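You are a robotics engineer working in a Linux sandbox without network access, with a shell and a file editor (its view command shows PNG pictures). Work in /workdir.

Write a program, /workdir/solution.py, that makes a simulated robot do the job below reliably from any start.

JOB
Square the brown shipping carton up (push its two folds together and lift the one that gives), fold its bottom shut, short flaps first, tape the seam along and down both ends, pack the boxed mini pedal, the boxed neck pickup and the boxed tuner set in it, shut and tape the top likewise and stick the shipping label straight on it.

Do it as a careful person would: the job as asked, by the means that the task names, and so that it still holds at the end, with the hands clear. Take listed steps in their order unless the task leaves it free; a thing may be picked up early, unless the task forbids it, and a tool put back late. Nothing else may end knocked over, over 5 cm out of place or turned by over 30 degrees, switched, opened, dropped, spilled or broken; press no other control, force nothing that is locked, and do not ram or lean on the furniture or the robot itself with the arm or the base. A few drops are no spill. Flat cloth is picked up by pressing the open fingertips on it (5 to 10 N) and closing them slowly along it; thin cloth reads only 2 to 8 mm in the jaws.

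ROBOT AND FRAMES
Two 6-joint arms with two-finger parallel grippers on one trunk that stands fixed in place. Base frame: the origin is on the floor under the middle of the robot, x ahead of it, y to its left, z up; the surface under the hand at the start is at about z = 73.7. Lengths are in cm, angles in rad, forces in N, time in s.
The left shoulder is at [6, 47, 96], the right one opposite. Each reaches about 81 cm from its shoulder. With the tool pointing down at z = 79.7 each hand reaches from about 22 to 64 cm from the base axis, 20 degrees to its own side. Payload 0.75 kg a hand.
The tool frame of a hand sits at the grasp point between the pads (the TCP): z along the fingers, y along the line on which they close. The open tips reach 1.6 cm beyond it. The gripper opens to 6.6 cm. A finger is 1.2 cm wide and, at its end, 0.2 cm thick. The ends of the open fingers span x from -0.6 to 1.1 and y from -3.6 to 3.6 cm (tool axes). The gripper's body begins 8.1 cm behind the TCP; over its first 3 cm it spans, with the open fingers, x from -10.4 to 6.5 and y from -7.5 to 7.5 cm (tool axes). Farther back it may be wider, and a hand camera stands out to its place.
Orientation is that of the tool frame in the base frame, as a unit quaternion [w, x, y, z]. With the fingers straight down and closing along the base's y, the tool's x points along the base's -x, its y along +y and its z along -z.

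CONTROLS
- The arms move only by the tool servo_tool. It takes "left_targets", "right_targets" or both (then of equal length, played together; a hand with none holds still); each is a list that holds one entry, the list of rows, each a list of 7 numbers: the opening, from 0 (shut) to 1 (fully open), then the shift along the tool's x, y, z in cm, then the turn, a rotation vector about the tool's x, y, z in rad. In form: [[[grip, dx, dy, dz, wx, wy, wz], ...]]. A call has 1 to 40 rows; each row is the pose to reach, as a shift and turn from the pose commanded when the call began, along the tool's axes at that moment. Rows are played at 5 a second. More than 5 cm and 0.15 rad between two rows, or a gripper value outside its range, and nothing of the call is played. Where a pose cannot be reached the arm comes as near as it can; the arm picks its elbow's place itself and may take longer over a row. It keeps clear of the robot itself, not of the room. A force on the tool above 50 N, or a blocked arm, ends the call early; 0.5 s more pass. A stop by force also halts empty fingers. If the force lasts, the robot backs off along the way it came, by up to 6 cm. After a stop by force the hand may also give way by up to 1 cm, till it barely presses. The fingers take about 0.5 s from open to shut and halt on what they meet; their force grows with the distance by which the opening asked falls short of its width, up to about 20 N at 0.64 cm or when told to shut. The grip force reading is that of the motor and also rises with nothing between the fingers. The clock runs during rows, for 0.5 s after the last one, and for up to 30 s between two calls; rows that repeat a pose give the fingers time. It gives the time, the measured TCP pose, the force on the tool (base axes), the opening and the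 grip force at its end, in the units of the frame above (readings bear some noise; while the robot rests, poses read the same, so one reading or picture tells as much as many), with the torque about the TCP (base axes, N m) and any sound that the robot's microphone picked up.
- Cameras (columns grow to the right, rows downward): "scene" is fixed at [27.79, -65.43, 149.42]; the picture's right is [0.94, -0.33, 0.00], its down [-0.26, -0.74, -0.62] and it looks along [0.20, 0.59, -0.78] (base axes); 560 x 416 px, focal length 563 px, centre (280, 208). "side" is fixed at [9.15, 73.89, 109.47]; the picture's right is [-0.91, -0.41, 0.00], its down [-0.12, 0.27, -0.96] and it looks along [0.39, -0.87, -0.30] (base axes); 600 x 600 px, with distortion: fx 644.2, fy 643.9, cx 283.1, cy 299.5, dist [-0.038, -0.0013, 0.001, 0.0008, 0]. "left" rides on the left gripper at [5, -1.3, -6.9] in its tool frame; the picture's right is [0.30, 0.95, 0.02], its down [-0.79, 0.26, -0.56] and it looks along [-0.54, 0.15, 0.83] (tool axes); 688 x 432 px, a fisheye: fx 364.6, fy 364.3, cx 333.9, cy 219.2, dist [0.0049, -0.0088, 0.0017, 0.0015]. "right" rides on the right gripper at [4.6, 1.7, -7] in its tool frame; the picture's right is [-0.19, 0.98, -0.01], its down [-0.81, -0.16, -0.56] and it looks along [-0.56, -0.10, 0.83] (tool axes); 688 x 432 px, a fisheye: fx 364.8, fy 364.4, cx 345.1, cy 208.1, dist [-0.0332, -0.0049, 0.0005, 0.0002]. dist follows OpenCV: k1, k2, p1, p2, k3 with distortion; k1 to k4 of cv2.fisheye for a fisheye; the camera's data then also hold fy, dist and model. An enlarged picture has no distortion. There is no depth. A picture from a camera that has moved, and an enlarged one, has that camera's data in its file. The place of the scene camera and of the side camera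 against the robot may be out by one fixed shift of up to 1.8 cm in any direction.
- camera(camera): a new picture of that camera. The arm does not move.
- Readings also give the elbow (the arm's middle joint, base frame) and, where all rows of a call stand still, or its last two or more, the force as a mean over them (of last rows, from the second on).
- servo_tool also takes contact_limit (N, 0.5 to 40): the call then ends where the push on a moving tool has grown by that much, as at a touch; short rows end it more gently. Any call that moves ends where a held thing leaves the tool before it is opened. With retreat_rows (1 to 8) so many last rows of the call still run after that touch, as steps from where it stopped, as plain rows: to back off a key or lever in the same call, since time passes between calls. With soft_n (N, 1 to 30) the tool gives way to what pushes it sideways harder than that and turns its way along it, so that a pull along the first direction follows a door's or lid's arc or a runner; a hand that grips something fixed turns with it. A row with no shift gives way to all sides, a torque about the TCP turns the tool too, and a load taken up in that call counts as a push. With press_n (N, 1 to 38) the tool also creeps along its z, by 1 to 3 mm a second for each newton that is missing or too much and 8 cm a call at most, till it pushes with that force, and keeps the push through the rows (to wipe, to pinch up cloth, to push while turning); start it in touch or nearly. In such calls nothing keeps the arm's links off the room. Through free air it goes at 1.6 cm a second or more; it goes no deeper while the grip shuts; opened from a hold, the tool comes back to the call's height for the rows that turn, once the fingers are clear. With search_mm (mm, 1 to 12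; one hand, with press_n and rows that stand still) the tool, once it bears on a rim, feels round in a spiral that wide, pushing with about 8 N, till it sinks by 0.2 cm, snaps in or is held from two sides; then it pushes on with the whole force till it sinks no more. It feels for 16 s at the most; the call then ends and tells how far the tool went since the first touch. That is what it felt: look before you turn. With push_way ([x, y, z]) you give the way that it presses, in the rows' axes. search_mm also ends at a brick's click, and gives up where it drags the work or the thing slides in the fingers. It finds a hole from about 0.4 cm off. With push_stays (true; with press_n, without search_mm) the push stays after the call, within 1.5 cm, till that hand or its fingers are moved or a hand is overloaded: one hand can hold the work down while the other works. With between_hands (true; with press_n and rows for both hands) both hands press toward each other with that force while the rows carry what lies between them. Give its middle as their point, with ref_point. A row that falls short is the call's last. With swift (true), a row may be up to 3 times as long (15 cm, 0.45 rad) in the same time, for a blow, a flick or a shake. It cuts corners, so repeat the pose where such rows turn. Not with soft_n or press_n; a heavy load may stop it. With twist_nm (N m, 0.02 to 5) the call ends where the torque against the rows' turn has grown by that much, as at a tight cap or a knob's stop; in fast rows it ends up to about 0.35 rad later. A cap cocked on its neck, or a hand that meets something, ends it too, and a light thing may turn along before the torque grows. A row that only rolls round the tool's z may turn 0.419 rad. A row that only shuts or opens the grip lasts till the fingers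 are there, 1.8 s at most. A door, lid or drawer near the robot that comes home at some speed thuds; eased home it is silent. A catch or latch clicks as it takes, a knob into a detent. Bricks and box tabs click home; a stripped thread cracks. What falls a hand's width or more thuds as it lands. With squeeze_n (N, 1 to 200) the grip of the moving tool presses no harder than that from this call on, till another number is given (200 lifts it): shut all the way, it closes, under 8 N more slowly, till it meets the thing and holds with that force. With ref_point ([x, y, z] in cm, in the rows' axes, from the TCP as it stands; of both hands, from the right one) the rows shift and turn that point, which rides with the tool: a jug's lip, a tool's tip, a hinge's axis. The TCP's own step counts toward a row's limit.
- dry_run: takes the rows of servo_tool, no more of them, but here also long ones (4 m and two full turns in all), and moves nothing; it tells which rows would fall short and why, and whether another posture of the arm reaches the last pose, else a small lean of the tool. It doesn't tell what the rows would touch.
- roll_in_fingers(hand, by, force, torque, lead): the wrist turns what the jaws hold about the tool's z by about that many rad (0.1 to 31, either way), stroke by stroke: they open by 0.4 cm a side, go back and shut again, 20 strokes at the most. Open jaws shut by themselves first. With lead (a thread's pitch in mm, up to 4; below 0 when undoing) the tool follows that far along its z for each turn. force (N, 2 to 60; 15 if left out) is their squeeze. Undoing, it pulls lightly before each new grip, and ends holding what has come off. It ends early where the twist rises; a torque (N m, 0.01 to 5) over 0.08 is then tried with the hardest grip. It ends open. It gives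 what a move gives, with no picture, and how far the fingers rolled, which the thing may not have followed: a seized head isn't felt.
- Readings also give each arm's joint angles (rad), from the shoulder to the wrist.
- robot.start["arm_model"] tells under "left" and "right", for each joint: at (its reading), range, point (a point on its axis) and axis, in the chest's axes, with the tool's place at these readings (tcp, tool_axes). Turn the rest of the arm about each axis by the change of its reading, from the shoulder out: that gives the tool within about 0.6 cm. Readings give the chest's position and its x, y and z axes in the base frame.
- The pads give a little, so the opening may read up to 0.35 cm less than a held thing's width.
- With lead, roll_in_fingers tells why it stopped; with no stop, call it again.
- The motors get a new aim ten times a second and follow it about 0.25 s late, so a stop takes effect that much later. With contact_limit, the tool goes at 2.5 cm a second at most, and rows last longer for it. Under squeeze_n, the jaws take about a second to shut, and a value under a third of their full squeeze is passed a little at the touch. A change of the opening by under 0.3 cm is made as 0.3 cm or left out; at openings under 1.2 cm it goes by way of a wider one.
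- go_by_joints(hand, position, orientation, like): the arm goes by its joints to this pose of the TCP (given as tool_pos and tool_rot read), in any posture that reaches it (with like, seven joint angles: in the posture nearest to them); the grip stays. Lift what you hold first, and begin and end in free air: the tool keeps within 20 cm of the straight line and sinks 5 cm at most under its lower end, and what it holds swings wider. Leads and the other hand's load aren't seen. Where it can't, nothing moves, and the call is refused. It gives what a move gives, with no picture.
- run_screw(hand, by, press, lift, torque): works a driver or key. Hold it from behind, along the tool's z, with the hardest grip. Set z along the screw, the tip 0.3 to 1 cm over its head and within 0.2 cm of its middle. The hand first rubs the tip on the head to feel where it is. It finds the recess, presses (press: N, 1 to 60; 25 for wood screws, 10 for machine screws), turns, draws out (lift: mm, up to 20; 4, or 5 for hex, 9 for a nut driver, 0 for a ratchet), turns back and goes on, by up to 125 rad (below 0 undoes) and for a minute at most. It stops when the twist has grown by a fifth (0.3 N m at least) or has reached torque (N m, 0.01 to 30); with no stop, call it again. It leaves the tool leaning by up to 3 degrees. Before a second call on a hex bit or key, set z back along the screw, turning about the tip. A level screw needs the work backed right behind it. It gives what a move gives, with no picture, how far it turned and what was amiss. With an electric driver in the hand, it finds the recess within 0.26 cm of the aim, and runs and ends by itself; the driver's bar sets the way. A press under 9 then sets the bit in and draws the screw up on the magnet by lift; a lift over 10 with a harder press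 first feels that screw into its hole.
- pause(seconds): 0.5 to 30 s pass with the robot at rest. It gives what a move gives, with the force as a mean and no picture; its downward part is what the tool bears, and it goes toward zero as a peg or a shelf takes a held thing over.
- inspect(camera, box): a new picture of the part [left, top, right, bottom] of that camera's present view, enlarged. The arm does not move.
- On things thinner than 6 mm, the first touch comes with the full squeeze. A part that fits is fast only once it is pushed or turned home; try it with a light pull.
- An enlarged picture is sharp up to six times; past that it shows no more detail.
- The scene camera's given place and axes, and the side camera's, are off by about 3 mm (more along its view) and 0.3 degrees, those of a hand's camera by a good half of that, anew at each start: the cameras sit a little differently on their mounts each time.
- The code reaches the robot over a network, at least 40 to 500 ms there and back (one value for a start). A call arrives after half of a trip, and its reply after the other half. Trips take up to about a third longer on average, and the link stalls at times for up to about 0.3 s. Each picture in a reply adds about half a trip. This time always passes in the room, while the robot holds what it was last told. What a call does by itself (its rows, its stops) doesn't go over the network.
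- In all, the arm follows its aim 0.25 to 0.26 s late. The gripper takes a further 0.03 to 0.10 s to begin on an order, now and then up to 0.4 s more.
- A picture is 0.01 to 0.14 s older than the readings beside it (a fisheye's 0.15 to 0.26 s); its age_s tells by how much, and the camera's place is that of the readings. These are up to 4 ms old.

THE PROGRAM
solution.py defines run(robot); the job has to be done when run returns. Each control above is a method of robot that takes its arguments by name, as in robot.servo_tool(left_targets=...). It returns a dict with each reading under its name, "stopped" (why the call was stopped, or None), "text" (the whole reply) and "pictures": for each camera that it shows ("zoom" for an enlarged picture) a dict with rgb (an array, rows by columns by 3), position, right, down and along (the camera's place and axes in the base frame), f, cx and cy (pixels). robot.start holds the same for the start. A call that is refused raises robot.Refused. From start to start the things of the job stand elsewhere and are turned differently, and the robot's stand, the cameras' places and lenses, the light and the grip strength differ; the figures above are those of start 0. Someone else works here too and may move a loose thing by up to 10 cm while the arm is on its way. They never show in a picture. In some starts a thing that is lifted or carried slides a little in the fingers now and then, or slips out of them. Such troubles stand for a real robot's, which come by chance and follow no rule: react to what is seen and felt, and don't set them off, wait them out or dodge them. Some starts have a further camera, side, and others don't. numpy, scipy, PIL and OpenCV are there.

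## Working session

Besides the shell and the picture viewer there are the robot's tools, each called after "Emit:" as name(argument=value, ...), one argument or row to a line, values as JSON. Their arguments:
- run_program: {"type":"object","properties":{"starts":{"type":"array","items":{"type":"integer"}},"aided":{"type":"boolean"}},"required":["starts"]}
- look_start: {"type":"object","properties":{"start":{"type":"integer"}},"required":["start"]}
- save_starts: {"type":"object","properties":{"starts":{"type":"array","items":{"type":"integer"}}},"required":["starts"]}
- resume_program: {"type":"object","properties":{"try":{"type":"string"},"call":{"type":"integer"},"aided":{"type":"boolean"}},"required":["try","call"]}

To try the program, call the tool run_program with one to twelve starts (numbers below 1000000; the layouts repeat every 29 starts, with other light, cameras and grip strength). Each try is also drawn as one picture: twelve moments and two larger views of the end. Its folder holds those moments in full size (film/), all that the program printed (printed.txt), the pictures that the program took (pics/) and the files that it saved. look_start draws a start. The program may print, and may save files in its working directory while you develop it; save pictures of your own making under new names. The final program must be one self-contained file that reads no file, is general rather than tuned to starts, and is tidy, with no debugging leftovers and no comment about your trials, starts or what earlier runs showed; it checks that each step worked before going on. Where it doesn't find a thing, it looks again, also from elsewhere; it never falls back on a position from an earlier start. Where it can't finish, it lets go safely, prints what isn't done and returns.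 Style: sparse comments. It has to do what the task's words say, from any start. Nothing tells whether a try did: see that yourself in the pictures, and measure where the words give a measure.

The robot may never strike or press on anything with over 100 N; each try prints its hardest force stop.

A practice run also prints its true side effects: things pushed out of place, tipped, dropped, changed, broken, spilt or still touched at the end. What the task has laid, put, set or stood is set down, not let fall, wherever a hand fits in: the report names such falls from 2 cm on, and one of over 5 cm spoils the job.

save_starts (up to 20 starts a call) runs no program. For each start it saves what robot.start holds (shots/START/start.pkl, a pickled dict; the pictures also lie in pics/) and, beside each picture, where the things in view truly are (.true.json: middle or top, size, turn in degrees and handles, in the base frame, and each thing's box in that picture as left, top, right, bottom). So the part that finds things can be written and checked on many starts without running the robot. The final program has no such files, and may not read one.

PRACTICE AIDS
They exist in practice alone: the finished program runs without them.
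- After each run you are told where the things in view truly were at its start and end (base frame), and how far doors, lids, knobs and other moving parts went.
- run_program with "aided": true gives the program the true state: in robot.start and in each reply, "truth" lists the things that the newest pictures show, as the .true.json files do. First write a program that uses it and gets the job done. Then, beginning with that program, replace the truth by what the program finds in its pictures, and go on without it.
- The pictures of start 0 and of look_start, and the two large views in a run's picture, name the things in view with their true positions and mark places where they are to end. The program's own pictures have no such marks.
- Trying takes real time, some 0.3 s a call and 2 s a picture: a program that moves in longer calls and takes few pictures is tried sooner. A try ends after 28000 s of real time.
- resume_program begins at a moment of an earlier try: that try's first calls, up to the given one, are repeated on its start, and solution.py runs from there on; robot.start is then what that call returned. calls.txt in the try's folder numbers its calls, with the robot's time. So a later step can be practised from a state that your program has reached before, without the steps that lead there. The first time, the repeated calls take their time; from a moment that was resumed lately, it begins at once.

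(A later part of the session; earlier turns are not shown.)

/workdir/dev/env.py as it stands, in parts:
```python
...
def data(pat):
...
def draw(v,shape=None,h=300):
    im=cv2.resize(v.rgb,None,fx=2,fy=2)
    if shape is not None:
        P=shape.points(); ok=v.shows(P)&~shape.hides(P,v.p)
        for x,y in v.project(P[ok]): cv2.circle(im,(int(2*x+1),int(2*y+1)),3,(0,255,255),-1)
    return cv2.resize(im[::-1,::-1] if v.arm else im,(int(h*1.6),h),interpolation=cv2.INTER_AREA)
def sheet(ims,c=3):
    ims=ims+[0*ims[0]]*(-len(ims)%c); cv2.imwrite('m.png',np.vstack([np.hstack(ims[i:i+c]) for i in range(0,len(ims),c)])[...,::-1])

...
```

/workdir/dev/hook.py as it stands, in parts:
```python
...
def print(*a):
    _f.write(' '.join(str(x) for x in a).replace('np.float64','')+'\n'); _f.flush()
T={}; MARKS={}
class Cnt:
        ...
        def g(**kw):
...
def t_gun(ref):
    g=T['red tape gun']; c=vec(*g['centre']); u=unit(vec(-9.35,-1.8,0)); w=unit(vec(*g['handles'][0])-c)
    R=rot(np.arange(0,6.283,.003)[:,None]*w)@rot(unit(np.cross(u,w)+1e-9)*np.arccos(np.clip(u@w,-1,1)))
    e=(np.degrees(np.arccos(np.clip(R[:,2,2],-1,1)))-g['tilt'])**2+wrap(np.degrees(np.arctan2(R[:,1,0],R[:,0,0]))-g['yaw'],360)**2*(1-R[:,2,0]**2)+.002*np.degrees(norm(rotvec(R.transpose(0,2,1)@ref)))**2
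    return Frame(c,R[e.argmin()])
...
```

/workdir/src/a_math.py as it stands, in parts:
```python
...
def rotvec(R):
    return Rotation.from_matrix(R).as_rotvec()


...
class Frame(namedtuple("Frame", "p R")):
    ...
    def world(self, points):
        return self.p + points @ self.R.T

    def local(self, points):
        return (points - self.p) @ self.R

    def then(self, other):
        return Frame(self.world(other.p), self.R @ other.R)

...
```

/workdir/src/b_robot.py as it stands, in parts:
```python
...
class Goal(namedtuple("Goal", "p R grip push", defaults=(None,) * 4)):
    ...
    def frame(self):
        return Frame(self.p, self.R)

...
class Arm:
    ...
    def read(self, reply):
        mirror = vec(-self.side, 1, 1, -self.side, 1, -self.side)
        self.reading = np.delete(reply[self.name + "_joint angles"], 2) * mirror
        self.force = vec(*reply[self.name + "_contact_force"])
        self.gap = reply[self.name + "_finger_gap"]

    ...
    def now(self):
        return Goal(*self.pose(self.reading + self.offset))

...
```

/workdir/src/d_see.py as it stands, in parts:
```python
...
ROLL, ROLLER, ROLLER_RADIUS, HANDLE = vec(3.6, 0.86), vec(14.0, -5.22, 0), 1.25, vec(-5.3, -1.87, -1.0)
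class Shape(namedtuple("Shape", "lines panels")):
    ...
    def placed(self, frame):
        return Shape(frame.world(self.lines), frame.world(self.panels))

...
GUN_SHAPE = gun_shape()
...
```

```bash
cd /workdir && cat src/d_see.py; cat dev/hook.py
```

```text
# ---------------------------------------------------------------- shapes and how they are found

LONG, SHORT, WALL, FLAP, BOARD = 24.0, 17.0, 10.1, 8.55, 0.36
END, SIDE = LONG / 2 + BOARD, SHORT / 2 + BOARD
BOXES = {"mini pedal": vec(10.8, 5.5, 4.2), "neck pickup": vec(10.0, 5.2, 3.6), "tuner set": vec(11.2, 5.0, 3.8)}
BOX_TINTS = {"mini pedal": "orange", "neck pickup": "blue", "tuner set": "green"}
LABEL, FEEDER = vec(11.4, 7.6, 0), vec(10.6, 12, 7.5)
ROLL, ROLLER, ROLLER_RADIUS, HANDLE = vec(3.6, 0.86), vec(14.0, -5.22, 0), 1.25, vec(-5.3, -1.87, -1.0)


class Shape(namedtuple("Shape", "lines panels")):
    """Edges, each with its two ends, and the parallelograms that can hide them, each with its four corners."""

    def placed(self, frame):
        return Shape(frame.world(self.lines), frame.world(self.panels))

    def points(self, slide=0.0):
        shares = (np.arange(10) + 0.5 + slide)[:, None, None] / 10
        return (self.lines[:, 0] + shares * (self.lines[:, 1] - self.lines[:, 0])).reshape(-1, 3)

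    def hides(self, points, eye):
        corner, a, b = self.panels[:, 0], self.panels[:, 1] - self.panels[:, 0], self.panels[:, 3] - self.panels[:, 0]
        axes = np.linalg.inv(np.stack([a, b, np.cross(a, b)], 1))
        start, end = (eye - corner)[:, None] @ axes, (points + 0.4 * unit(eye - points) - corner[:, None]) @ axes
        share = start[..., 2:] / (start[..., 2:] - end[..., 2:] + 1e-12)
        crossing = np.concatenate([(start + share * (end - start))[..., :2], share], -1)
        return ((crossing > 0) & (crossing < 1)).all(-1).any(0)


def ring(corners):
    return np.stack([corners, np.roll(corners, -1, -2)], -2).reshape(-1, 2, 3)


def bare(lines):
    return Shape(np.array(lines, float), np.zeros((0, 4, 3)))


def panelled(*panels):
    return Shape(ring(np.array(panels, float)), np.array(panels, float))


def rectangle(x0, x1, y0, y1, z=0.0):
    return np.array([(x1, y0, z), (x1, y1, z), (x0, y1, z), (x0, y0, z)], float)


def circle(x, y, z, radius, sides=14):
    return np.array([vec(x, y, z) + Rz(a) @ X * radius * (1 + 3.3 / sides**2) for a in np.arange(sides) * 2 * PI / sides])


def sides(foot, height):
    return [(a, b, b + height * UP, a + height * UP) for a, b in ring(foot)]


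def block(foot, height):
    return panelled(foot, foot + height * UP, *sides(foot, height))


def joined(*shapes):
    return Shape(*map(np.concatenate, zip(*shapes)))


def box_shape(size):
    return block(rectangle(-0.5, 0.5, -0.5, 0.5, -0.5) * size, size[2])


def carton_shape(rim, skew, flaps):
    """Walls up to the rim, and flaps folded in by so many degrees: the far, the left, the near and the right one."""
    foot = rectangle(0.08 - END, END - 0.08, 0.08 - SIDE, SIDE - 0.08)
    foot = foot * (1, np.cos(skew), 0) + np.outer(foot[:, 1], X) * np.sin(skew)
    walls, leaves = [], []
    for (a, b), hinge, angle in zip(ring(foot), (rim - BOARD, rim) * 2, rad(flaps)):
        c, d, along = b + hinge * UP, a + hinge * UP, unit(b - a)
        flap = FLAP * np.cos(angle) * UP + (FLAP + BOARD / 2) * np.sin(angle) * vec(-along[1], along[0], 0)
        walls.append((a, b, c, d))
        leaves.append((d + 0.3 * along, c - 0.3 * along, c - 0.3 * along + flap, d + 0.3 * along + flap))
    return panelled(*walls, *leaves)


def gun_shape():
    plate = np.c_[[(-4, -3.4), (-4, 2.35), (6.6, 2.35), (14.2, -4.5), (13.6, -5.35)], [-2.95] * 5]
    strip = sides(vec((8.3, 3.45, -2.4), (12.85, -5.5, -2.4)), 4.8)[0]
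    rims = [circle(*ROLL, z, radius) for z in (-2.4, 2.4) for radius in (5.42, 3.7)]
    lines = [ring(corners) for corners in rims + [plate, circle(*ROLLER[:2], 2.55, ROLLER_RADIUS, 6)]]
    panels = ([(a, b, c, a + c - b) for a, b, c in (plate[:3], plate[2:])] + [rectangle(-2, 9, -4, 0, -2.95)]
              + sides(circle(*ROLL, -2.4, 5.1), 4.8) + [circle(*ROLL, z, 5, 12)[k::3] for k in range(3) for z in (-2.4, 2.4)])
    return joined(Shape(np.concatenate(lines), np.array(panels)), panelled(strip),
                  block(rectangle(-15.25, -2.4, -2.8, -0.95, -1.8), 3.15))


def drooping_label():
    left, right = (vec(*[(x, y, -0.02 * max(x + 4.5, 0)**2) for x in np.linspace(-5.7, 5.7, 4)]) for y in (3.8, -3.8))
    return bare(ring(np.r_[left, right[::-1]]))


class Posture(namedtuple("Posture", "rim shift turn")):
    """How the erected carton rests on the bench."""

    def shape(self, frame, skew, flaps):
        return carton_shape(self.rim, skew, flaps).placed(frame.then(Frame(vec(*self.shift), rot(self.turn))))


LYING = Posture(FLAP + WALL, (-FLAP - WALL / 2, 0, SIDE), (2 * PI / 27**0.5,) * 3)
INVERTED = Posture(FLAP + WALL, (0, 0, 0), (0, 0, 0))
ON_END = Posture(WALL + 0.24, (0, 0, END), (0, PI / 2, 0))
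UPRIGHT = Posture(WALL + 0.24, (0, 0, 0), (0, 0, 0))
OPEN, HALF_SHUT, FOLDED, SHUT = (0, 0, 0, 0), (90, 0, 90, 0), (90, 49, 90, 49), (90, 90, 90, 90)

GUN_SHAPE = gun_shape()
FLAT_SHAPE = panelled(*[[(13.6, -5.1, 1.3), (13.6, y, z), (-13.6, y, z), (-13.6, -5.1, 1.3)]
                        for y, z in ((-29.15, 1.15), (12.15, 0.55))])
EDGE_SHAPE = bare([[(0, y, 0), (0, y + 20, 0)] for y in range(-50, 50, 20)])
TAPE_SHAPE = bare(ring(rectangle(-END, END, -2.4, 2.4))[1::2])
LABEL_SHAPE = panelled(rectangle(-0.5, 0.5, -0.5, 0.5) * LABEL)
FEEDER_SHAPE = joined(LABEL_SHAPE, block(rectangle(-2.1, 8.5, -6, 6, -0.1), -FEEDER[2]))


def matcher(views, shape, blur):
    """A function that tells how well the shape's points, moved a little, lie on edges in the pictures."""
    points, ahead, terms = shape.points(), shape.points(0.1), []
    stride = np.clip(0.25 * blur // norm(ahead - points), 1, 10)
    used = np.flatnonzero(np.arange(len(points)) // len(shape.lines) % stride == stride // 2)
    for view in views:
        seen = used[view.shows(points[used]) & ~shape.hides(points[used], view.p)]
        if len(seen):
            along = 10 * stride[seen, None] * (view.project(ahead[seen]) - view.project(points[seen]))
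            octave = int(np.clip(np.log2(blur * view.focal[0] / norm(points[seen] - view.p).mean()), 0, 4))
            terms.append((view, seen, octave, np.arctan2(along[:, 1], along[:, 0]) % PI * 12 / PI, norm(along)))
    total = 100 * (60 + sum(term[-1].sum() for term in terms))

    def score(moved):
        gathered = np.zeros(moved.shape[:-2])
        for view, seen, octave, direction, length in terms:
            pixels = view.project(moved[..., seen, :]) / 2**octave
            where = np.broadcast_arrays(pixels[..., 1], pixels[..., 0], direction)
            gathered = gathered + map_coordinates(view.edges(octave), where, float, order=1) @ length
        return gathered / total

    return score


def support(views, shape, blur=0.2):
    return matcher(views, shape, blur)(shape.points())


def evidence(views, shape):
    """The support of a shape, which counts for less if no picture shows most of it."""
    return support(views, shape) * min(1, max(view.shows(shape.points()).mean() for view in views) / 0.6)


def refine(views, model, start, spread, blurs=(0.8, 0.4, 0.2, 0.1)):
    """Moves the model's values, each of which may be out by about its spread, till its edges fit best."""
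    x, spread = np.zeros(len(start)), vec(*spread)
    for blur in blurs:
        score = matcher(views, model(start + x * spread), blur)
        x = blur * minimize(lambda u: 0.003 * blur**2 * u @ u - score(model(start + blur * u * spread).points()),
                            x / blur, method="L-BFGS-B", bounds=[(u - 2.5, u + 2.5) for u in x / blur],
                            options={"eps": 0.03, "maxiter": 12, "maxls": 5, "ftol": 1e-4}).x
    return start + x * spread


def locate(views, model, starts, spread, reach, rate=evidence):
    """Slides the model by its first two values from each start; gives the best fit and its support."""
    def square(steps):
        return level_grid(steps, steps, 0.0).reshape(-1, 3)[:, :2]

    half = reach / np.ceil(reach / 6.5)
    shifts, slides, found = square(np.arange(-half, half + 0.4, 0.8)), np.eye(len(spread))[:2], []
    for start in [s + tile @ slides for tile in square(np.arange(half - reach, reach, 2 * half)) for s in starts]:
        shape = model(start)
        ways = np.array([model(start + slide).lines[0, 0] - shape.lines[0, 0] for slide in slides])
        scores = matcher(views, shape, 0.9)(shape.points() + (shifts @ ways)[:, None])
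        found.append((scores.max(), start + shifts[scores.argmax()] @ slides))
    found.sort(key=lambda entry: -entry[0])
    fits = [refine(views, model, values, spread) for _, values in found[:3] + [(0, starts[len(starts) // 2])]]
    return max(((values, rate(views, model(values))) for values in fits), key=lambda fit: fit[1])


def patches(views, z):
    """Where, at a height, most of the one-colour pictures show that colour."""
    grid = level_grid(np.arange(16, 82, 0.5), np.arange(-70, 62, 0.5), z)
    samples = [view.sample(grid, view.rgb[..., 0]) for view in views]
    votes = sum((image > 150) & shown for image, shown in samples) / (1.0 + sum(shown for _, shown in samples))
    votes = cv2.GaussianBlur(votes, (0, 0), 4) - cv2.GaussianBlur(votes, (0, 0), 12)
    places = []
    while len(places) < 4 and votes.max() > 0.08:
        places.append(grid[np.unravel_index(votes.argmax(), votes.shape)])
        votes[norm(grid - places[-1]) < 8] = 0
    return places


Sighting = namedtuple("Sighting", "support frame details", defaults=(0.0, None, None))


def best(sightings):
    return max(sightings, key=lambda sighting: sighting.support, default=Sighting())


def level(values):
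    return Frame(values[:3], Rz(values[3]))


def find(views, shape, near, reach, turn, slack=0.3, hints=()):
    """A rigid, level shape within a reach and a turn of a frame; slack is how far its height may be out."""
    def model(values):
        return shape.placed(level(values))

    step = 1.1 / norm(shape.lines[..., :2]).mean()
    starts = [np.r_[near.p, near.yaw + angle] for angle in np.arange(-turn, turn + step, step)]
    values, hinted = locate([*views, *hints], model, starts, (1, 1, slack, step), reach)
    values = refine(views, model, values, (1, 1, slack, step), (0.2, 0.1))
    return Sighting(min(evidence(views, model(values)), 1.3 * hinted), level(values))


def track(views, shape, frame, blurs=(0.4, 0.2, 0.1)):
    """A rigid, level shape that is still about where it was."""
    frame = level(refine(views, lambda values: shape.placed(level(values)), np.r_[frame.p, frame.yaw],
                         (0.7, 0.7, 0.3, 0.06), blurs))
    return Sighting(support(views, shape.placed(frame)), frame)


def find_tinted(views, shape, tint, z, reach, turn, slack):
    hints = [view.only(tint) for view in views]
    return best(find(views, shape, Frame(p, np.eye(3)), reach, turn, slack, hints) for p in patches(hints, z))


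def find_box(views, name, table, slack=0.3):
    """A box on its broad or on its narrow side; the details are its size as it lies."""
    found = [find_tinted(views, box_shape(size), BOX_TINTS[name], table + size[2] / 2, 3.2, PI / 2, slack)
             ._replace(details=size) for size in (BOXES[name], BOXES[name][[0, 2, 1]])]
    return found[int(found[1].support > 1.3 * found[0].support)]


def find_gun(views, table, slack=0.3):
    return find_tinted(views, GUN_SHAPE, "red", table + 3, 6.4, PI, slack)


def find_held(views, shape, tool, held, play):
    """A thing between the pads, where it can slide and pivot; gives its frame in the tool's axes."""
    def shifted(values):
        return Frame(values[[0, 2, 1]], rot(values[3:])).then(held)

    values, fit = locate(views, lambda values: shape.placed(tool.then(shifted(values))),
                         [vec(0, 0, 0, 0, pitch, 0) for pitch in np.arange(-0.42, 0.43, 0.07)],
                         (1, 1, 8 * play, play, 0.1, play), 2.4, support)
    return Sighting(fit, shifted(values))


def find_carton(views, posture, flaps, near, reach):
    """The erected carton in one posture; the details are that, its skew and the angles of its flaps."""
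    def model(values, lines=slice(None)):
        shape = posture.shape(level(np.insert(values, 2, near.p[2])), values[3], np.r_[values[4:], flaps][:4])
        return shape._replace(lines=shape.lines[lines])

    spread = (1, 1, 0.08, 0.08)
    starts = [vec(*near.p[:2], near.yaw + angle, 0) for angle in np.arange(-1.5, 1.6, 0.1)]
    values = locate(views, model, starts, spread, reach)[0]
    values = np.r_[refine(views, lambda v: model(v, slice(16)), values, spread, (0.4, 0.2)), flaps]
    if min(flaps) < 90:
        for k in (1, 3, 0, 2):
            tried = [np.r_[values[:4 + k], angle, values[5 + k:]] for angle in np.arange(-40, 120, 2.5)]
            values = max(tried, key=lambda v: support(views, model(v, slice(17 + 4 * k, 20 + 4 * k)), 0.3)
                         - abs(v[4 + k] - flaps[k]) / 1000)
        values = refine(views, model, values, spread + (7,) * 4, (0.2, 0.1))
    return Sighting(evidence(views, model(values)), level(np.insert(values, 2, near.p[2])), (posture, values[3], values[4:]))


def tape_leg(view, edge):
    """How far the tape, which is more orange than the card, reaches down an end wall from the middle of its edge."""
    def reach(across):
        left, middle, right = (warmth[:, abs(across - y) < half].mean(1) for y, half in ((4, 0.7), (0, 1.3), (-4, 0.7)))
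        return 1 + 0.1 * np.argmin(np.r_[middle - np.maximum(left, right) > 0.1, False])

    grid = level_grid(np.arange(-1, -7, -0.1), np.arange(-7.5, 7.55, 0.1), 0.0)[..., ::-1]
    warmth = np.log(view.sample(edge.world(grid))[0] + 8.0) @ (1, 0, -1)
    return max(reach(grid[0, :, 1] - shift) for shift in np.linspace(-2.8, 2.8, 9))


def clutter(views, table):
    """Points on the left where the pictures do not show bare bench."""
    grid = level_grid(np.arange(16, 66, 0.125), np.arange(6, 60, 0.125), table + 0.2)
    samples = [view.sample(grid, np.log(view.balanced() + 0.03)) for view in views]
    usual = np.median(np.concatenate([image[shown & (grid[..., 0] > 32)] for image, shown in samples]), 0)
    votes = 0
    for image, shown in samples:
        change = cv2.blur(image, (3, 3)) - usual
        light = change.mean(2)
        thin = cv2.morphologyEx(light, cv2.MORPH_BLACKHAT, np.ones((11, 11)))
        odd = (change.std(2) > 0.13) | (light < -0.7) | (thin > 0.25)
        votes = votes + shown * (cv2.dilate(np.uint8(odd), np.ones((5, 5))) - 0.55)
    return grid[::4, ::4][votes[::4, ::4] >= 0]


import pickle, zlib, time, builtins, traceback
np.set_printoptions(precision=2,suppress=True,linewidth=200)
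_f=open('out.txt','w')
def print(*a):
    _f.write(' '.join(str(x) for x in a).replace('np.float64','')+'\n'); _f.flush()
T={}; MARKS={}
class Cnt:
    def __init__(s,r,n): s._r=r; s.n=n; s.Refused=r.Refused; s.start=r.start; s.last=r.start; s.heard=''; s.see(r.start)
    def see(s,r):
        for t in r.get('truth',[]): T[t['name'].replace('brown shipping carton ','')]=t
    def __getattr__(s,k):
        f=getattr(s._r,k)
        def g(**kw):
            s.n+=1
            try: r=f(**kw)
            except s.Refused as e: print('  REFUSED',k,str(e)[:200]); raise
            s.see(r)
            if 'clock' in r and 'left_tool_pos' in r:
                s.last=r; s.heard+=' '.join(l for l in r['text'].split('\n') if l.startswith('heard'))
                extra=[l[:170] for l in r['text'].split('\n') if not l.startswith(('left_','right_','clock','chest','left joints','right joints','stops so far','hardest','stopped','heard: rip','heard: snap'))]
                if extra: print('  !',s.n,extra)
                if r['stopped']: print('  STOP',s.n,r['stopped'][15:85])
            return r
        return g
_between=Arm.between; _clip=[0]
def between(s,a,b,u,swing):
    if u==1:
        d=s.shortfall(b.p,b.R,s.bend)
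        if d>.3 and (b.grip!=1.0 or d>5) and _clip[0]!=ROB.n: _clip[0]=ROB.n; print('  CLIP',ROB.n,s.name,round(d,1),s.solve(b.p,b.R,s.bend))
        assert d<7 or b.grip==1.0
    return _between(s,a,b,u,swing)
Arm.between=between
class _P(pickle.Pickler):
    def persistent_id(s,o):
        if o is ROB: return 'ROB'
        if isinstance(o,type) and globals().get(o.__name__) is o and o.__module__==Arm.__module__: return o.__name__
class _U(pickle.Unpickler):
    def persistent_load(s,k): return globals().get(k)
def dumps(o):
    import io; f=io.BytesIO(); _P(f).dump(o); return zlib.compress(f.getvalue(),1)
def loads(b):
    import io; return _U(io.BytesIO(zlib.decompress(b))).load()
def mark(job,tag=''):
    MARKS[ROB.n]=dumps((job,T)); pickle.dump(MARKS,open('cl.pkl','wb')); print('== mark',tag,ROB.n,'t',ROB.last.get('clock'))
def begin(robot):
    global ROB
    ROB=Cnt(robot,RES['n'] if RES else 0)
    if RES:
        job,t=loads(bytes.fromhex(RES['s'])); T.update({**t,**T}); return job
def ctruth(tag=''):
    c=T.get('brown shipping carton',{})
    print(tag,'carton',c.get('centre'),c.get('yaw'),c.get('tilt'),' '.join(''.join(w[0] for w in n.split())+'=%g'%round(t['now']) for n,t in sorted(T.items()) if abs(t.get('now',0))>1.9 and n not in('back wall','right wall')))
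def ef(b): return ' '.join(f"{a.name[0]} lag={a.lag.round(1)} F={a.force.round()}" for a in b.arms)
def t_table(): return T['brown shipping carton']['foot_top_z'][0] if 'boxed mini pedal' not in T else T['boxed mini pedal']['foot_top_z'][0]
def t_flat(z):
    c=T['brown shipping carton']; return Frame(vec(*c['centre'][:2],z),Rz(rad(c['yaw']+90)))
def t_stand(z):
    f,k,l,r=[vec(*T[n]['centre']) for n in('brown shipping carton','back wall','left wall','right wall')]
    return Frame(vec(*((f+k)/2)[:2],z),Rz(np.arctan2(*(r-l)[1::-1])))
def t_gun(ref):
    g=T['red tape gun']; c=vec(*g['centre']); u=unit(vec(-9.35,-1.8,0)); w=unit(vec(*g['handles'][0])-c)
    R=rot(np.arange(0,6.283,.003)[:,None]*w)@rot(unit(np.cross(u,w)+1e-9)*np.arccos(np.clip(u@w,-1,1)))
    e=(np.degrees(np.arccos(np.clip(R[:,2,2],-1,1)))-g['tilt'])**2+wrap(np.degrees(np.arctan2(R[:,1,0],R[:,0,0]))-g['yaw'],360)**2*(1-R[:,2,0]**2)+.002*np.degrees(norm(rotvec(R.transpose(0,2,1)@ref)))**2
    return Frame(c,R[e.argmin()])
DATA=[]
def record(j,kind,views):
    views=[copy(v) for v in views]
    for v in views: v.maps={}
    pickle.dump(dumps(dict(kind=kind,views=views,arms=j.arms,prior={k:getattr(j,k,None) for k in('carton','boxes','gun','held_gun','label','posture','flaps')},T=T,table=j.table,n=ROB.n)),open('d_%03d_%s.pkl'%(ROB.n,kind),'wb'))
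def t_box(n,z):
    t=T['boxed '+n]; return Frame(vec(*t['centre']),Rz(rad(t['yaw'])))
def btruth(j):
    c=t_stand(j.table); c=j.spot(c.p,wrap(c.yaw+PI/2,PI)-PI/2)
    print(*[(n[:4],c.local(t_box(n,0).p).round(1).tolist(),round(np.degrees(wrap(t_box(n,0).yaw-c.yaw,PI/2))),T['boxed '+n]['tilt']) for n in BOXES])
ZS=[]
def zoom(j,cam,p,r):
    v=j.look(cam); c=v.project(p); s=r/norm(p-v.p)*v.focal[0]; h,w=v.rgb.shape[:2]
    z=j.look(cam,[int(max(0,c[0]-s*1.4)),int(max(0,c[1]-s)),int(min(w,c[0]+s*1.4)),int(min(h,c[1]+s))]).rgb
    ZS.append(cv2.resize(z if cam=='scene' else z[::-1,::-1],(392,280),interpolation=cv2.INTER_AREA)); L=ZS+[0*ZS[0]]*(-len(ZS)%4)
    cv2.imwrite('z.png',np.vstack([np.hstack(L[i:i+4]) for i in range(0,len(L),4)])[...,::-1])
def trace(j):
    f=Body.play
    def play(s,*a,**k):
        r=f(s,*a,**k); c=T['brown shipping carton']
        if TR[0]: print(ROB.n,c['centre'],c['yaw'],c['tilt'],' '.join(''.join(w[0] for w in n.split())+'=%g'%round(t['now']) for n,t in sorted(T.items()) if abs(t.get('now',0))>4 and n not in('back wall','right wall')),*[a.lag.round(1) for a in s.arms])
        return r
    Body.play=play
TR=[1]

def t_label(): t=T['shipping label']; return Frame(vec(*t['centre']),Rz(rad(t['yaw']+90)))
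LAST=[]; SUP=[]
def after(cls,name):
    def deco(g):
        f=getattr(cls,name)
        def w(s,*a,**k):
            r=f(s,*a,**k)
            try: g(s,r,*a)
            except KeyError: pass
            return r
        w.__name__=name; setattr(cls,name,w)
    return deco
def spy(name):
    f=globals()[name]
    def w(*a,**k):
        r=f(*a,**k); SUP.append(round(float(getattr(r,'support',r)),2)); return r
    globals()[name]=w
for _k in('track','find','find_carton','find_held','calibrate'): spy(_k)
def sup(n=2): r=sorted(SUP)[::-1][:n]; SUP.clear(); return r
def err(f,t,per=PI): return '%s %.1f'%((f.p-t.p).round(1),np.degrees(wrap(f.yaw-t.yaw,per)))
@after(Body,'look')
def _(s,r,*a):
    LAST.append(r); del LAST[:-18]; v=copy(r); v.maps={}; v.rgb=cv2.imencode('.jpg',r.rgb,[1,97])[1]; r.n=v.n=ROB.n
    pickle.dump((ROB.n,dumps((v,T))),open('views.pkl','ab'))
@after(Bench,'take_stock')
def _(j,r,V):
    record(j,'survey',V); print('stock',r,SUP[0],SUP[-1]); sup()
    if r: print('  edge',j.edge.p.round(),round(j.edge.yaw,2)); print('  table',round(j.table-t_table(),2),err(j.carton,t_flat(j.table)),*[err(j.boxes[n],t_box(n,0)) for n in BOXES])
@after(Bench,'see_box')
def _(j,r,n): print(' see',ROB.n,n,sup(),j.boxes[n].p.round(),round(j.boxes[n].yaw,1),T and err(j.boxes[n],t_box(n,0)))
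@after(Bench,'see_gun')
def _(j,r): print(' see gun',ROB.n,sup(),T and err(j.gun,t_gun(np.eye(3))))
@after(Bench,'see_label')
def _(j,r): print(' see label',ROB.n,sup(),T and err(j.label,t_label()))
@after(Bench,'see_flat')
def _(j,r): print(' see flat',ROB.n,sup(),r.p.round(),T and err(r,t_flat(j.table)))
@after(Bench,'confirm')
def _(j,r,w,a,h,s,f): print(' confirm',sup(),err(r,f))
@after(Bench,'see_held')
def _(j,r,w,a,V,s,h,p):
    print(' held',sup(),(r.p-h.p).round(1),rotvec(r.R@h.R.T))
    if 'label' in w: record(j,'heldlabel',V)
    if 'gun' in w: record(j,'heldgun',V); print('   roller err',T and t_gun(a.now.R@r.R).local(a.now.frame.then(r).world(ROLLER))-ROLLER,'piv %.2f pad %.1f'%(np.arctan2(r.R[2,0],-r.R[2,2]),r.local(PAD)[2]))
@after(Bench,'see_carton')
def _(j,V,*a):
    k={LYING:'lying',INVERTED:'inv',ON_END:'end',UPRIGHT:'up'}[j.posture]; e=' bottom flap' if k=='inv' else ' top flap'
    if len(a)==1 and a[0][1] is SHUT: record(j,'shut',V)
    print(' see',k,ROB.n,sup(),j.carton.p[:2].round(1),round(j.carton.yaw,2),np.round(j.flaps),round(np.degrees(j.skew),1),T and ([round(T[q+e]['now']) for q in('left','back','right','front')],err(j.carton,(t_flat if k=='lying' else t_stand)(j.table))))
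@after(Job,'taped')
def _(j,r): print(' taped',r,sup(),TP); TP.clear(); record(j,'ends',LAST[-2:])
@after(Job,'pack')
def _(j,r): btruth(j)
_wd=Job.withdraw
def withdraw(j): record(j,'fail',LAST[-4:]); print('   at',ROB.n,sup(3),ef(j.body),[a.gap for a in j.arms]); FAILS.append(1); assert len(FAILS)<=MAXFAIL; _wd(j)
Job.withdraw=withdraw; FAILS=[]; MAXFAIL=5
TP=[]; PEEK=[0]
def tape_report(j,top,s):
    h=ROB.heard; ROB.heard=''; n=j.right.now; t=''
    if PEEK[0] and T and s[2] not in(.85,.65) and (s[0]>0 or s[0]<-10): j.look(j.right); t='/%.1f'%top.local(t_gun(n.R@j.held_gun.R).world(ROLLER))[1]
    TP.append('%.1f'%top.local(n.frame.world(j.right.contact))[1]+t+'r'*('rip' in h)+'S'*('snap' in h))
@after(Job,'cut_tape')
def _(j,r): print(' tape',*TP); TP.clear()
_leg=tape_leg
def tape_leg(v,e): r=_leg(v,e); TP.append(round(r,1)); return r
def go(robot,last=99):
  try:
    j=begin(robot) or Job(ROB); k0=getattr(j,'k',0)
    for k,(name,f) in list(enumerate(j.steps()))[k0:last+1]: f(); j.k=k+1; mark(j,name)
    if last>9:
        print(' labelled',sup()); j.rest()
        if T: c=t_stand(j.table); c=j.spot(c.p,wrap(c.yaw,PI)); l=t_label(); print('label',c.local(l.p),round(np.degrees(l.yaw-c.yaw),1))
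  except Exception: print(traceback.format_exc()[-420:]); record(j,'fail',LAST[-4:])

@after(Job,'crease')
def _(j,r,*a): print(' crease',len(r)==2,[round(norm(a.push),1) for a in j.arms])
def tape_detail(j,top,s):
    h=ROB.heard; ROB.heard=''; a=j.right; n=a.now; j.look(a); g=t_gun(n.R@j.held_gun.R); c=t_stand(t_table()+j.rim+BOARD); c=Frame(c.p,Rz(top.yaw+wrap(c.yaw-top.yaw,PI)))
    R=c.R.T@g.R@(Rz(-PI/2)@Ry(PI/2)).T; ax=R[:,1]; sl=j.held_gun.relative(n.frame.relative(g)); e=' bottom flap' if j.posture==INVERTED else ' top flap'
    print(ROB.n,('%.1f %.1f %.2f'%s[:3]),*np.round(s[3] if len(s)>3 else ()).astype(int),'|',*top.local(n.frame.world(a.contact)).round(1),'|',*c.local(g.world(ROLLER)).round(1),'lean %.2f ax %d %d'%(np.arctan2(R[2,0],R[0,0]),*np.degrees(ax[[0,2]]).round()),'piv',*np.degrees(rotvec(sl.R)).round().astype(int),'c',*top.local(c.p)[:2].round(1),'r'*h.count('rip')+'S'*('snap' in h))
def taper(j):
    arm,top,r=j.right,j.spot(j.carton.p,j.carton.yaw,j.rim+BOARD),ROLLER_RADIUS
    def roll(*steps,speed=4.0):
        j.move({arm:[j.rolling(top,*s) for s in steps]},speed); tape_detail(j,top,steps[-1])
    def press(x,y,az,tilt,grip,f=11):
        R=top.R@pointing(az,tilt); j.travel({j.left:tip_at(top.at(x,y,7),R,grip)})
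        j.move({j.left:[tip_at(top.at(x,y,1.0),R,grip,-4*UP),tip_at(top.at(x,y,.8*np.sin(tilt)),R,grip,-f*UP)]},5.0)
    return arm,top,r,roll,press

@after(Job,'roll')
def _(j,r,*s): tape_report(j,j.top,s[-1])
@after(Bench,'track_shut_carton')
def _(j,r,V): print(' track',sup(1),T and j.carton.local(t_stand(j.table).p)[:2].round(1))

_play=Body.play; WATCH=[]
def play(s,*a,**k):
    r=_play(s,*a,**k)
    if WATCH and T: WATCH[-1]()
    return r
Body.play=play
def watch(name):
    def deco(g):
        f=getattr(Job,name)
        def w(j,*a,**k):
            WATCH.append(lambda:print(' w',name,ROB.n,*g(j,*a)))
            try: return f(j,*a,**k)
            finally: WATCH.pop()
        w.__name__=name; setattr(Job,name,w)
    return deco
@after(Bench,'carton_unmoved')
def _(j,r,a): print(' see unmoved',r,round(j.lookouts[a][1],2),round(j.carton_support(LAST[-1]),2))

@after(Job,'see_packed')
def _(j,r,n,p): print(' see centre',n,sup(),j.carton.local(j.boxes[n].p).round(1),T and j.carton.local(t_box(n,0).p).round(1))
```

```bash
cd /workdir && grep -n "mark" runs/133_start48/out.txt; awk '/mark folding the bottom/,0' runs/133_start48/out.txt | cut -c1-150 | head -90; cat dev/env.py; ls runs/133_start48
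```

```text
4:== mark finding the things 27 t 25.5
11:== mark making room 56 t 103.8
18:== mark squaring the carton up 135 t 238.8
24:== mark folding the bottom shut 185 t 333.3
51:== mark near 248 t 432.8
85:== mark taped 338 t 561.3
96:    def _(j,r): mark(j,'taped'); raise SystemError
== mark folding the bottom shut 185 t 333.3
 see gun 187 [0.45, 0.45] [-0.1  0.  -0. ] 0.5
 confirm [0.54] [0.1 0.1 0.1] 0.1
 held [0.37] [-0.3 -0.2 -0.1] [ 0.05  0.01 -0.03]
   roller err [ 0.15 -0.41  0.16] piv 0.57 pad -3.0
 see unmoved True 0.42 0.41
 track [0.49] [0.2 0.1]
205 14.6 -5.2 -0.10 | 14.9 0.0 -5.0 | 14.8 0.5 -4.9 lean -0.12 ax 5 10 piv 4 1 -1 c 0.2 0.1 
207 13.3 -5.2 -0.10 | 13.5 -0.2 -5.9 | 13.4 -0.2 -6.0 lean -0.11 ax -1 9 piv -1 0 -1 c 0.2 0.1 
209 11.2 -3.7 -0.10 -4 0 | 12.6 -0.4 -4.3 | 13.4 -0.2 -4.6 lean -0.03 ax 0 9 piv 0 0 2 c 0.2 0.1 r
211 11.2 -2.5 -0.10 -5 1 | 12.4 0.1 -2.4 | 13.6 0.2 -2.7 lean -0.02 ax 1 9 piv 1 0 3 c 0.2 0.1 r
213 11.2 -0.8 -0.10 -5 1 | 12.3 -0.0 -0.9 | 13.2 0.2 -1.3 lean -0.03 ax 0 9 piv 1 0 2 c 0.2 0.1 r
215 13.1 -0.8 -0.10 | 13.0 0.3 0.1 | 14.0 -0.1 -0.4 lean -0.05 ax -3 9 piv -4 -1 2 c 0.2 0.1 
217 9.6 2.5 -0.10 | 9.7 0.3 2.3 | 10.2 0.3 2.0 lean -0.09 ax 2 9 piv 1 0 1 c 0.2 0.1 
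219 9.6 1.2 -0.10 0 -8 | 9.5 0.3 1.7 | 9.9 1.0 1.7 lean -0.13 ax 9 10 piv 8 0 1 c 0.2 0.1 r
221 7.1 1.2 0.00 -1 -8 | 7.1 -0.0 1.6 | 7.6 0.0 1.5 lean 0.01 ax 2 10 piv 2 0 1 c 0.2 0.1 r
223 3.2 1.2 0.00 -1 -8 | 3.3 -0.0 1.6 | 3.7 -0.6 1.4 lean 0.02 ax -3 9 piv -3 -1 1 c 0.2 0.1 r
228 -1.0 1.2 0.00 -1 -8 | -1.2 0.0 1.6 | -0.7 0.0 1.5 lean -0.01 ax 3 10 piv 3 0 0 c 0.1 0.2 rr
230 -7.0 1.2 0.00 -1 -8 | -7.1 -0.1 1.3 | -6.8 0.1 1.5 lean -0.01 ax 3 10 piv 3 0 0 c 0.2 0.1 rr
232 -7.0 1.9 0.08 0 0 | -7.0 0.1 1.8 | -6.3 0.1 1.9 lean 0.08 ax 1 17 piv 3 0 1 c 0.2 0.1 
235 -7.0 1.9 0.60 | -7.1 -0.0 2.0 | -6.8 -0.1 2.2 lean 0.60 ax -4 9 piv 1 0 1 c 0.2 0.1 
 held [0.39] [-0.4  0.1 -0.3] [-0.03  0.   -0.01]
   roller err [0.29 0.   0.42] piv 0.57 pad -3.4
 track [0.29] [0.1 0.2]
244 -6.0 1.9 0.60 | -6.2 0.1 1.9 | -6.4 0.5 2.3 lean 0.58 ax -4 8 piv 0 -1 -1 c 0.2 -0.1 
246 -6.0 1.2 0.60 0 -6 | -6.2 0.1 0.9 | -6.3 0.5 1.2 lean 0.59 ax -5 7 piv 0 -1 -1 c 0.2 -0.1 r
248 -11.5 1.2 0.60 0 -6 | -11.8 -0.2 0.9 | -11.8 0.3 1.3 lean 0.59 ax -5 7 piv -1 0 0 c 0.2 -0.1 r
== mark near 248 t 432.8
250 -14.3 -0.6 1.10 | -14.3 -0.1 -0.7 | -14.7 0.4 -0.7 lean 1.08 ax -7 4 piv 0 -1 -1 c 0.2 -0.1 
252 -12.1 -0.6 1.10 4 0 | -13.6 0.2 -1.4 | -14.1 1.1 -1.4 lean 1.05 ax -7 5 piv 1 -1 -1 c 0.4 -0.2 r
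254 -13.1 -0.6 1.10 | -13.4 -0.1 -0.3 | -14.0 0.7 -0.3 lean 1.06 ax -6 5 piv 0 -1 -1 c 0.4 -0.2 
 held [0.44] [ 0.1 -0.1 -0.1] [ 0.04 -0.01 -0.04]
   roller err [0.19 0.   0.9 ] piv 0.56 pad -3.4
 track [0.28] [0.1 0.1]
263 -14.1 -0.5 1.10 | -14.1 -0.0 -0.6 | -14.5 0.8 -0.6 lean 1.06 ax -6 7 piv 4 -1 -2 c 0.1 -0.2 
265 -12.6 -0.5 1.10 4 0 | -13.4 0.1 -1.2 | -14.1 1.7 -1.4 lean 1.03 ax -5 7 piv 3 0 -2 c 0.4 -0.3 
267 -12.6 -2.2 1.10 4 -1 | -13.3 -0.1 -2.3 | -14.0 1.5 -2.3 lean 1.02 ax -4 8 piv 4 -1 -2 c 0.5 -0.3 
269 -12.6 -4.3 1.10 4 -1 | -13.3 0.0 -4.3 | -14.0 1.5 -4.4 lean 1.02 ax -4 8 piv 4 -1 -2 c 0.5 -0.3 
271 -13.1 -0.6 1.10 | -13.3 -0.0 -0.7 | -14.0 1.4 -0.8 lean 1.05 ax -4 7 piv 4 -1 -2 c 0.5 -0.3 
 held [0.41] [-0.1 -0.  -0. ] [-0.01 -0.01  0.01]
   roller err [ 0.13 -0.19  0.93] piv 0.55 pad -3.4
 track [0.27] [0.  0.1]
280 -14.1 -0.5 1.10 | -14.3 -0.0 -0.4 | -14.6 1.1 -0.4 lean 1.06 ax -7 7 piv 3 0 -1 c 0.1 -0.2 
282 -12.6 -0.5 1.10 6 0 | -13.3 0.1 -1.2 | -13.9 1.8 -1.8 lean 1.00 ax -4 8 piv 4 0 -4 c 0.4 -0.4 
284 -12.6 -2.2 1.10 6 -1 | -12.4 -0.1 -2.4 | -14.0 1.6 -3.5 lean 0.97 ax -3 9 piv 5 0 -6 c 0.4 -0.4 
286 -12.6 -4.3 1.10 6 -1 | -12.4 -0.1 -4.3 | -14.0 1.8 -5.3 lean 0.97 ax -3 9 piv 5 0 -6 c 0.4 -0.4 
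288 -13.1 -0.6 1.10 | -13.3 0.1 -0.6 | -14.6 1.8 -1.5 lean 0.99 ax -4 8 piv 4 0 -5 c 0.4 -0.4 
 held [0.38] [-0.4 -0.5  0. ] [-0.01  0.02  0.09]
   roller err [ 0.3  -0.27  0.38] piv 0.56 pad -3.6
 track [0.28] [0.1 0.1]
297 -14.1 -0.5 1.10 | -14.4 0.1 -0.5 | -14.7 0.6 -0.5 lean 1.05 ax -7 5 piv 1 -1 -2 c 0.1 -0.1 
299 -12.6 -0.5 1.10 6 0 | -12.7 0.0 -1.1 | -13.8 2.0 -1.1 lean 1.06 ax 0 5 piv 1 -1 -1 c 1.0 -0.2 
301 -12.6 -2.2 1.10 6 -1 | -12.5 -0.1 -2.4 | -13.7 2.1 -2.3 lean 1.06 ax 1 5 piv 1 -1 -1 c 1.1 -0.3 
303 -12.6 -4.3 1.10 6 -1 | -12.4 -0.1 -4.2 | -13.7 1.8 -4.3 lean 1.06 ax 2 5 piv 1 -2 -1 c 1.1 -0.2 
305 -13.1 -4.2 0.90 6 0 | -12.5 -0.1 -4.1 | -13.8 1.8 -4.2 lean 0.87 ax 4 6 piv 3 -3 -2 c 1.1 -0.2 
307 -13.1 -4.2 0.80 6 0 | -12.5 0.0 -4.1 | -13.9 1.7 -4.0 lean 0.77 ax 5 6 piv 3 -3 -2 c 1.1 -0.2 
309 -13.1 -4.2 0.70 6 0 | -12.6 0.0 -4.0 | -14.1 1.8 -4.0 lean 0.67 ax 4 6 piv 2 -3 -3 c 1.1 -0.2 S
311 -15.6 4.0 0.80 | -15.7 0.2 3.9 | -17.0 2.4 4.0 lean 0.76 ax 4 7 piv 3 -3 -2 c 1.1 -0.3 
 tape
 see inv 327 [0.24] [42.4 -7.1] -0.18 [90. 90. 90. 90.] 1.8 ([90, 90, 90, 90], '[-0.3  0.1  0. ] 0.3')
 taped False [0.58] [(6.6), (2.4), (7.0), (2.7), (6.3), (2.3)]
== mark taped 338 t 561.3
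ne 1838, in seal
    self.achieve(run_strip, self.taped)
    ~~~~~~~~~~~~^^^^^^^^^^^^^^^^^^^^^^^
  File "solution.py", line 1094, in achieve
    if check and check():
                 ~~~~~^^
  File "solution.py", line 2012, in w
    try: g(s,r,*a)
         ~^^^^^^^^
  File "solution.py", line 2123, in _
    def _(j,r): mark(j,'taped'); raise SystemError
                                 ^^^^^^^^^^^^^^^^^
SystemError

import glob,sys,os,json
RES=None; ROB=object()
for _n in sorted(glob.glob('src/*.py')): exec(compile(open(_n).read(),_n,'exec'))
exec(open('dev/hook.py').read().replace("_f=open('out.txt','w')\ndef print","def _print").replace('Arm.between=between',''))
def data(pat):
    for f in sorted(f for p in pat.split() for f in glob.glob('runs/'+p+'.pkl')):
        d=loads(pickle.load(open(f,'rb'))); T.clear(); T.update(d['T'])
        for v in d['views']:
            if not hasattr(v,'gap'): v.gap=6.6
            v.maps={}
        if not hasattr(d['views'][0].arm,'white'):
            k=f.split('/')[1]; k=k if glob.glob('runs/'+k+'/*survey.pkl') else sorted(glob.glob('runs/*_'+k[4:]+'/*survey.pkl'))[-1].split('/')[1]
            if k not in WH: sv=loads(pickle.load(open(glob.glob('runs/'+k+'/*survey.pkl')[0],'rb')))['views']; WH[k]={c:white_point([v for v in sv if v.arm and v.arm.name==c]) for c in('left','right')}
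            for v in d['views']:
                if v.arm: v.arm.white=WH[k][v.arm.name]
        yield f[5:-4].replace('_start','s').replace('/d_',' '),d
SURVEYS='040_start0/*survey 056*/*survey 075*/*survey'
WH={}
def draw(v,shape=None,h=300):
    im=cv2.resize(v.rgb,None,fx=2,fy=2)
    if shape is not None:
        P=shape.points(); ok=v.shows(P)&~shape.hides(P,v.p)
        for x,y in v.project(P[ok]): cv2.circle(im,(int(2*x+1),int(2*y+1)),3,(0,255,255),-1)
    return cv2.resize(im[::-1,::-1] if v.arm else im,(int(h*1.6),h),interpolation=cv2.INTER_AREA)
def sheet(ims,c=3):
    ims=ims+[0*ims[0]]*(-len(ims)%c); cv2.imwrite('m.png',np.vstack([np.hstack(ims[i:i+c]) for i in range(0,len(ims),c)])[...,::-1])

def views_of(run,*ns):
    f=open(glob.glob('runs/'+run.replace('s','_start'))[0]+'/views.pkl','rb'); out=[]
    while True:
        try: n,b=pickle.load(f)
        except EOFError: return out
        if not ns: out.append(n)
        elif ns[0]<=n<=ns[-1]: v,t=loads(b); v.rgb=cv2.imdecode(v.rgb,1); T.clear(); T.update(t); out.append(v)
calls.txt
cl.pkl
d_027_survey.pkl
d_198_heldgun.pkl
d_240_heldgun.pkl
d_259_heldgun.pkl
d_276_heldgun.pkl
d_293_heldgun.pkl
d_327_shut.pkl
d_338_ends.pkl
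d_338_fail.pkl
film
film.png
out.txt
pics
printed.txt
solution.py
views.pkl
```

```bash
cd /workdir && cat > /tmp/a.py <<'E'
exec(open('dev/env.py').read())
ims=[]
for name,d in data('133_start48/d_259_heldgun 133_start48/d_240_heldgun'):
    arm=d['arms'][1]; est=arm.now.frame.then(d['prior']['held_gun']); g=t_gun(est.R)
    print(name,g.local(est.world(ROLLER))-ROLLER, np.degrees(rotvec(g.R.T@est.R)), g.local(est.p))
    for v in d['views']:
        if '259' in name: ims+=[draw(v,GUN_SHAPE.placed(est),430),draw(v,GUN_SHAPE.placed(g),430)]
sheet(ims,2)
E
python3 /tmp/a.py
```

```text
133s48 240_heldgun [-0.06 -0.39  0.1 ] [-1.93  0.57  0.02] [-0.06 -0.39  0.06]
133s48 259_heldgun [ 0.24 -0.03  0.48] [-0.11  0.17  1.12] [ 0.14 -0.31  0.51]
```

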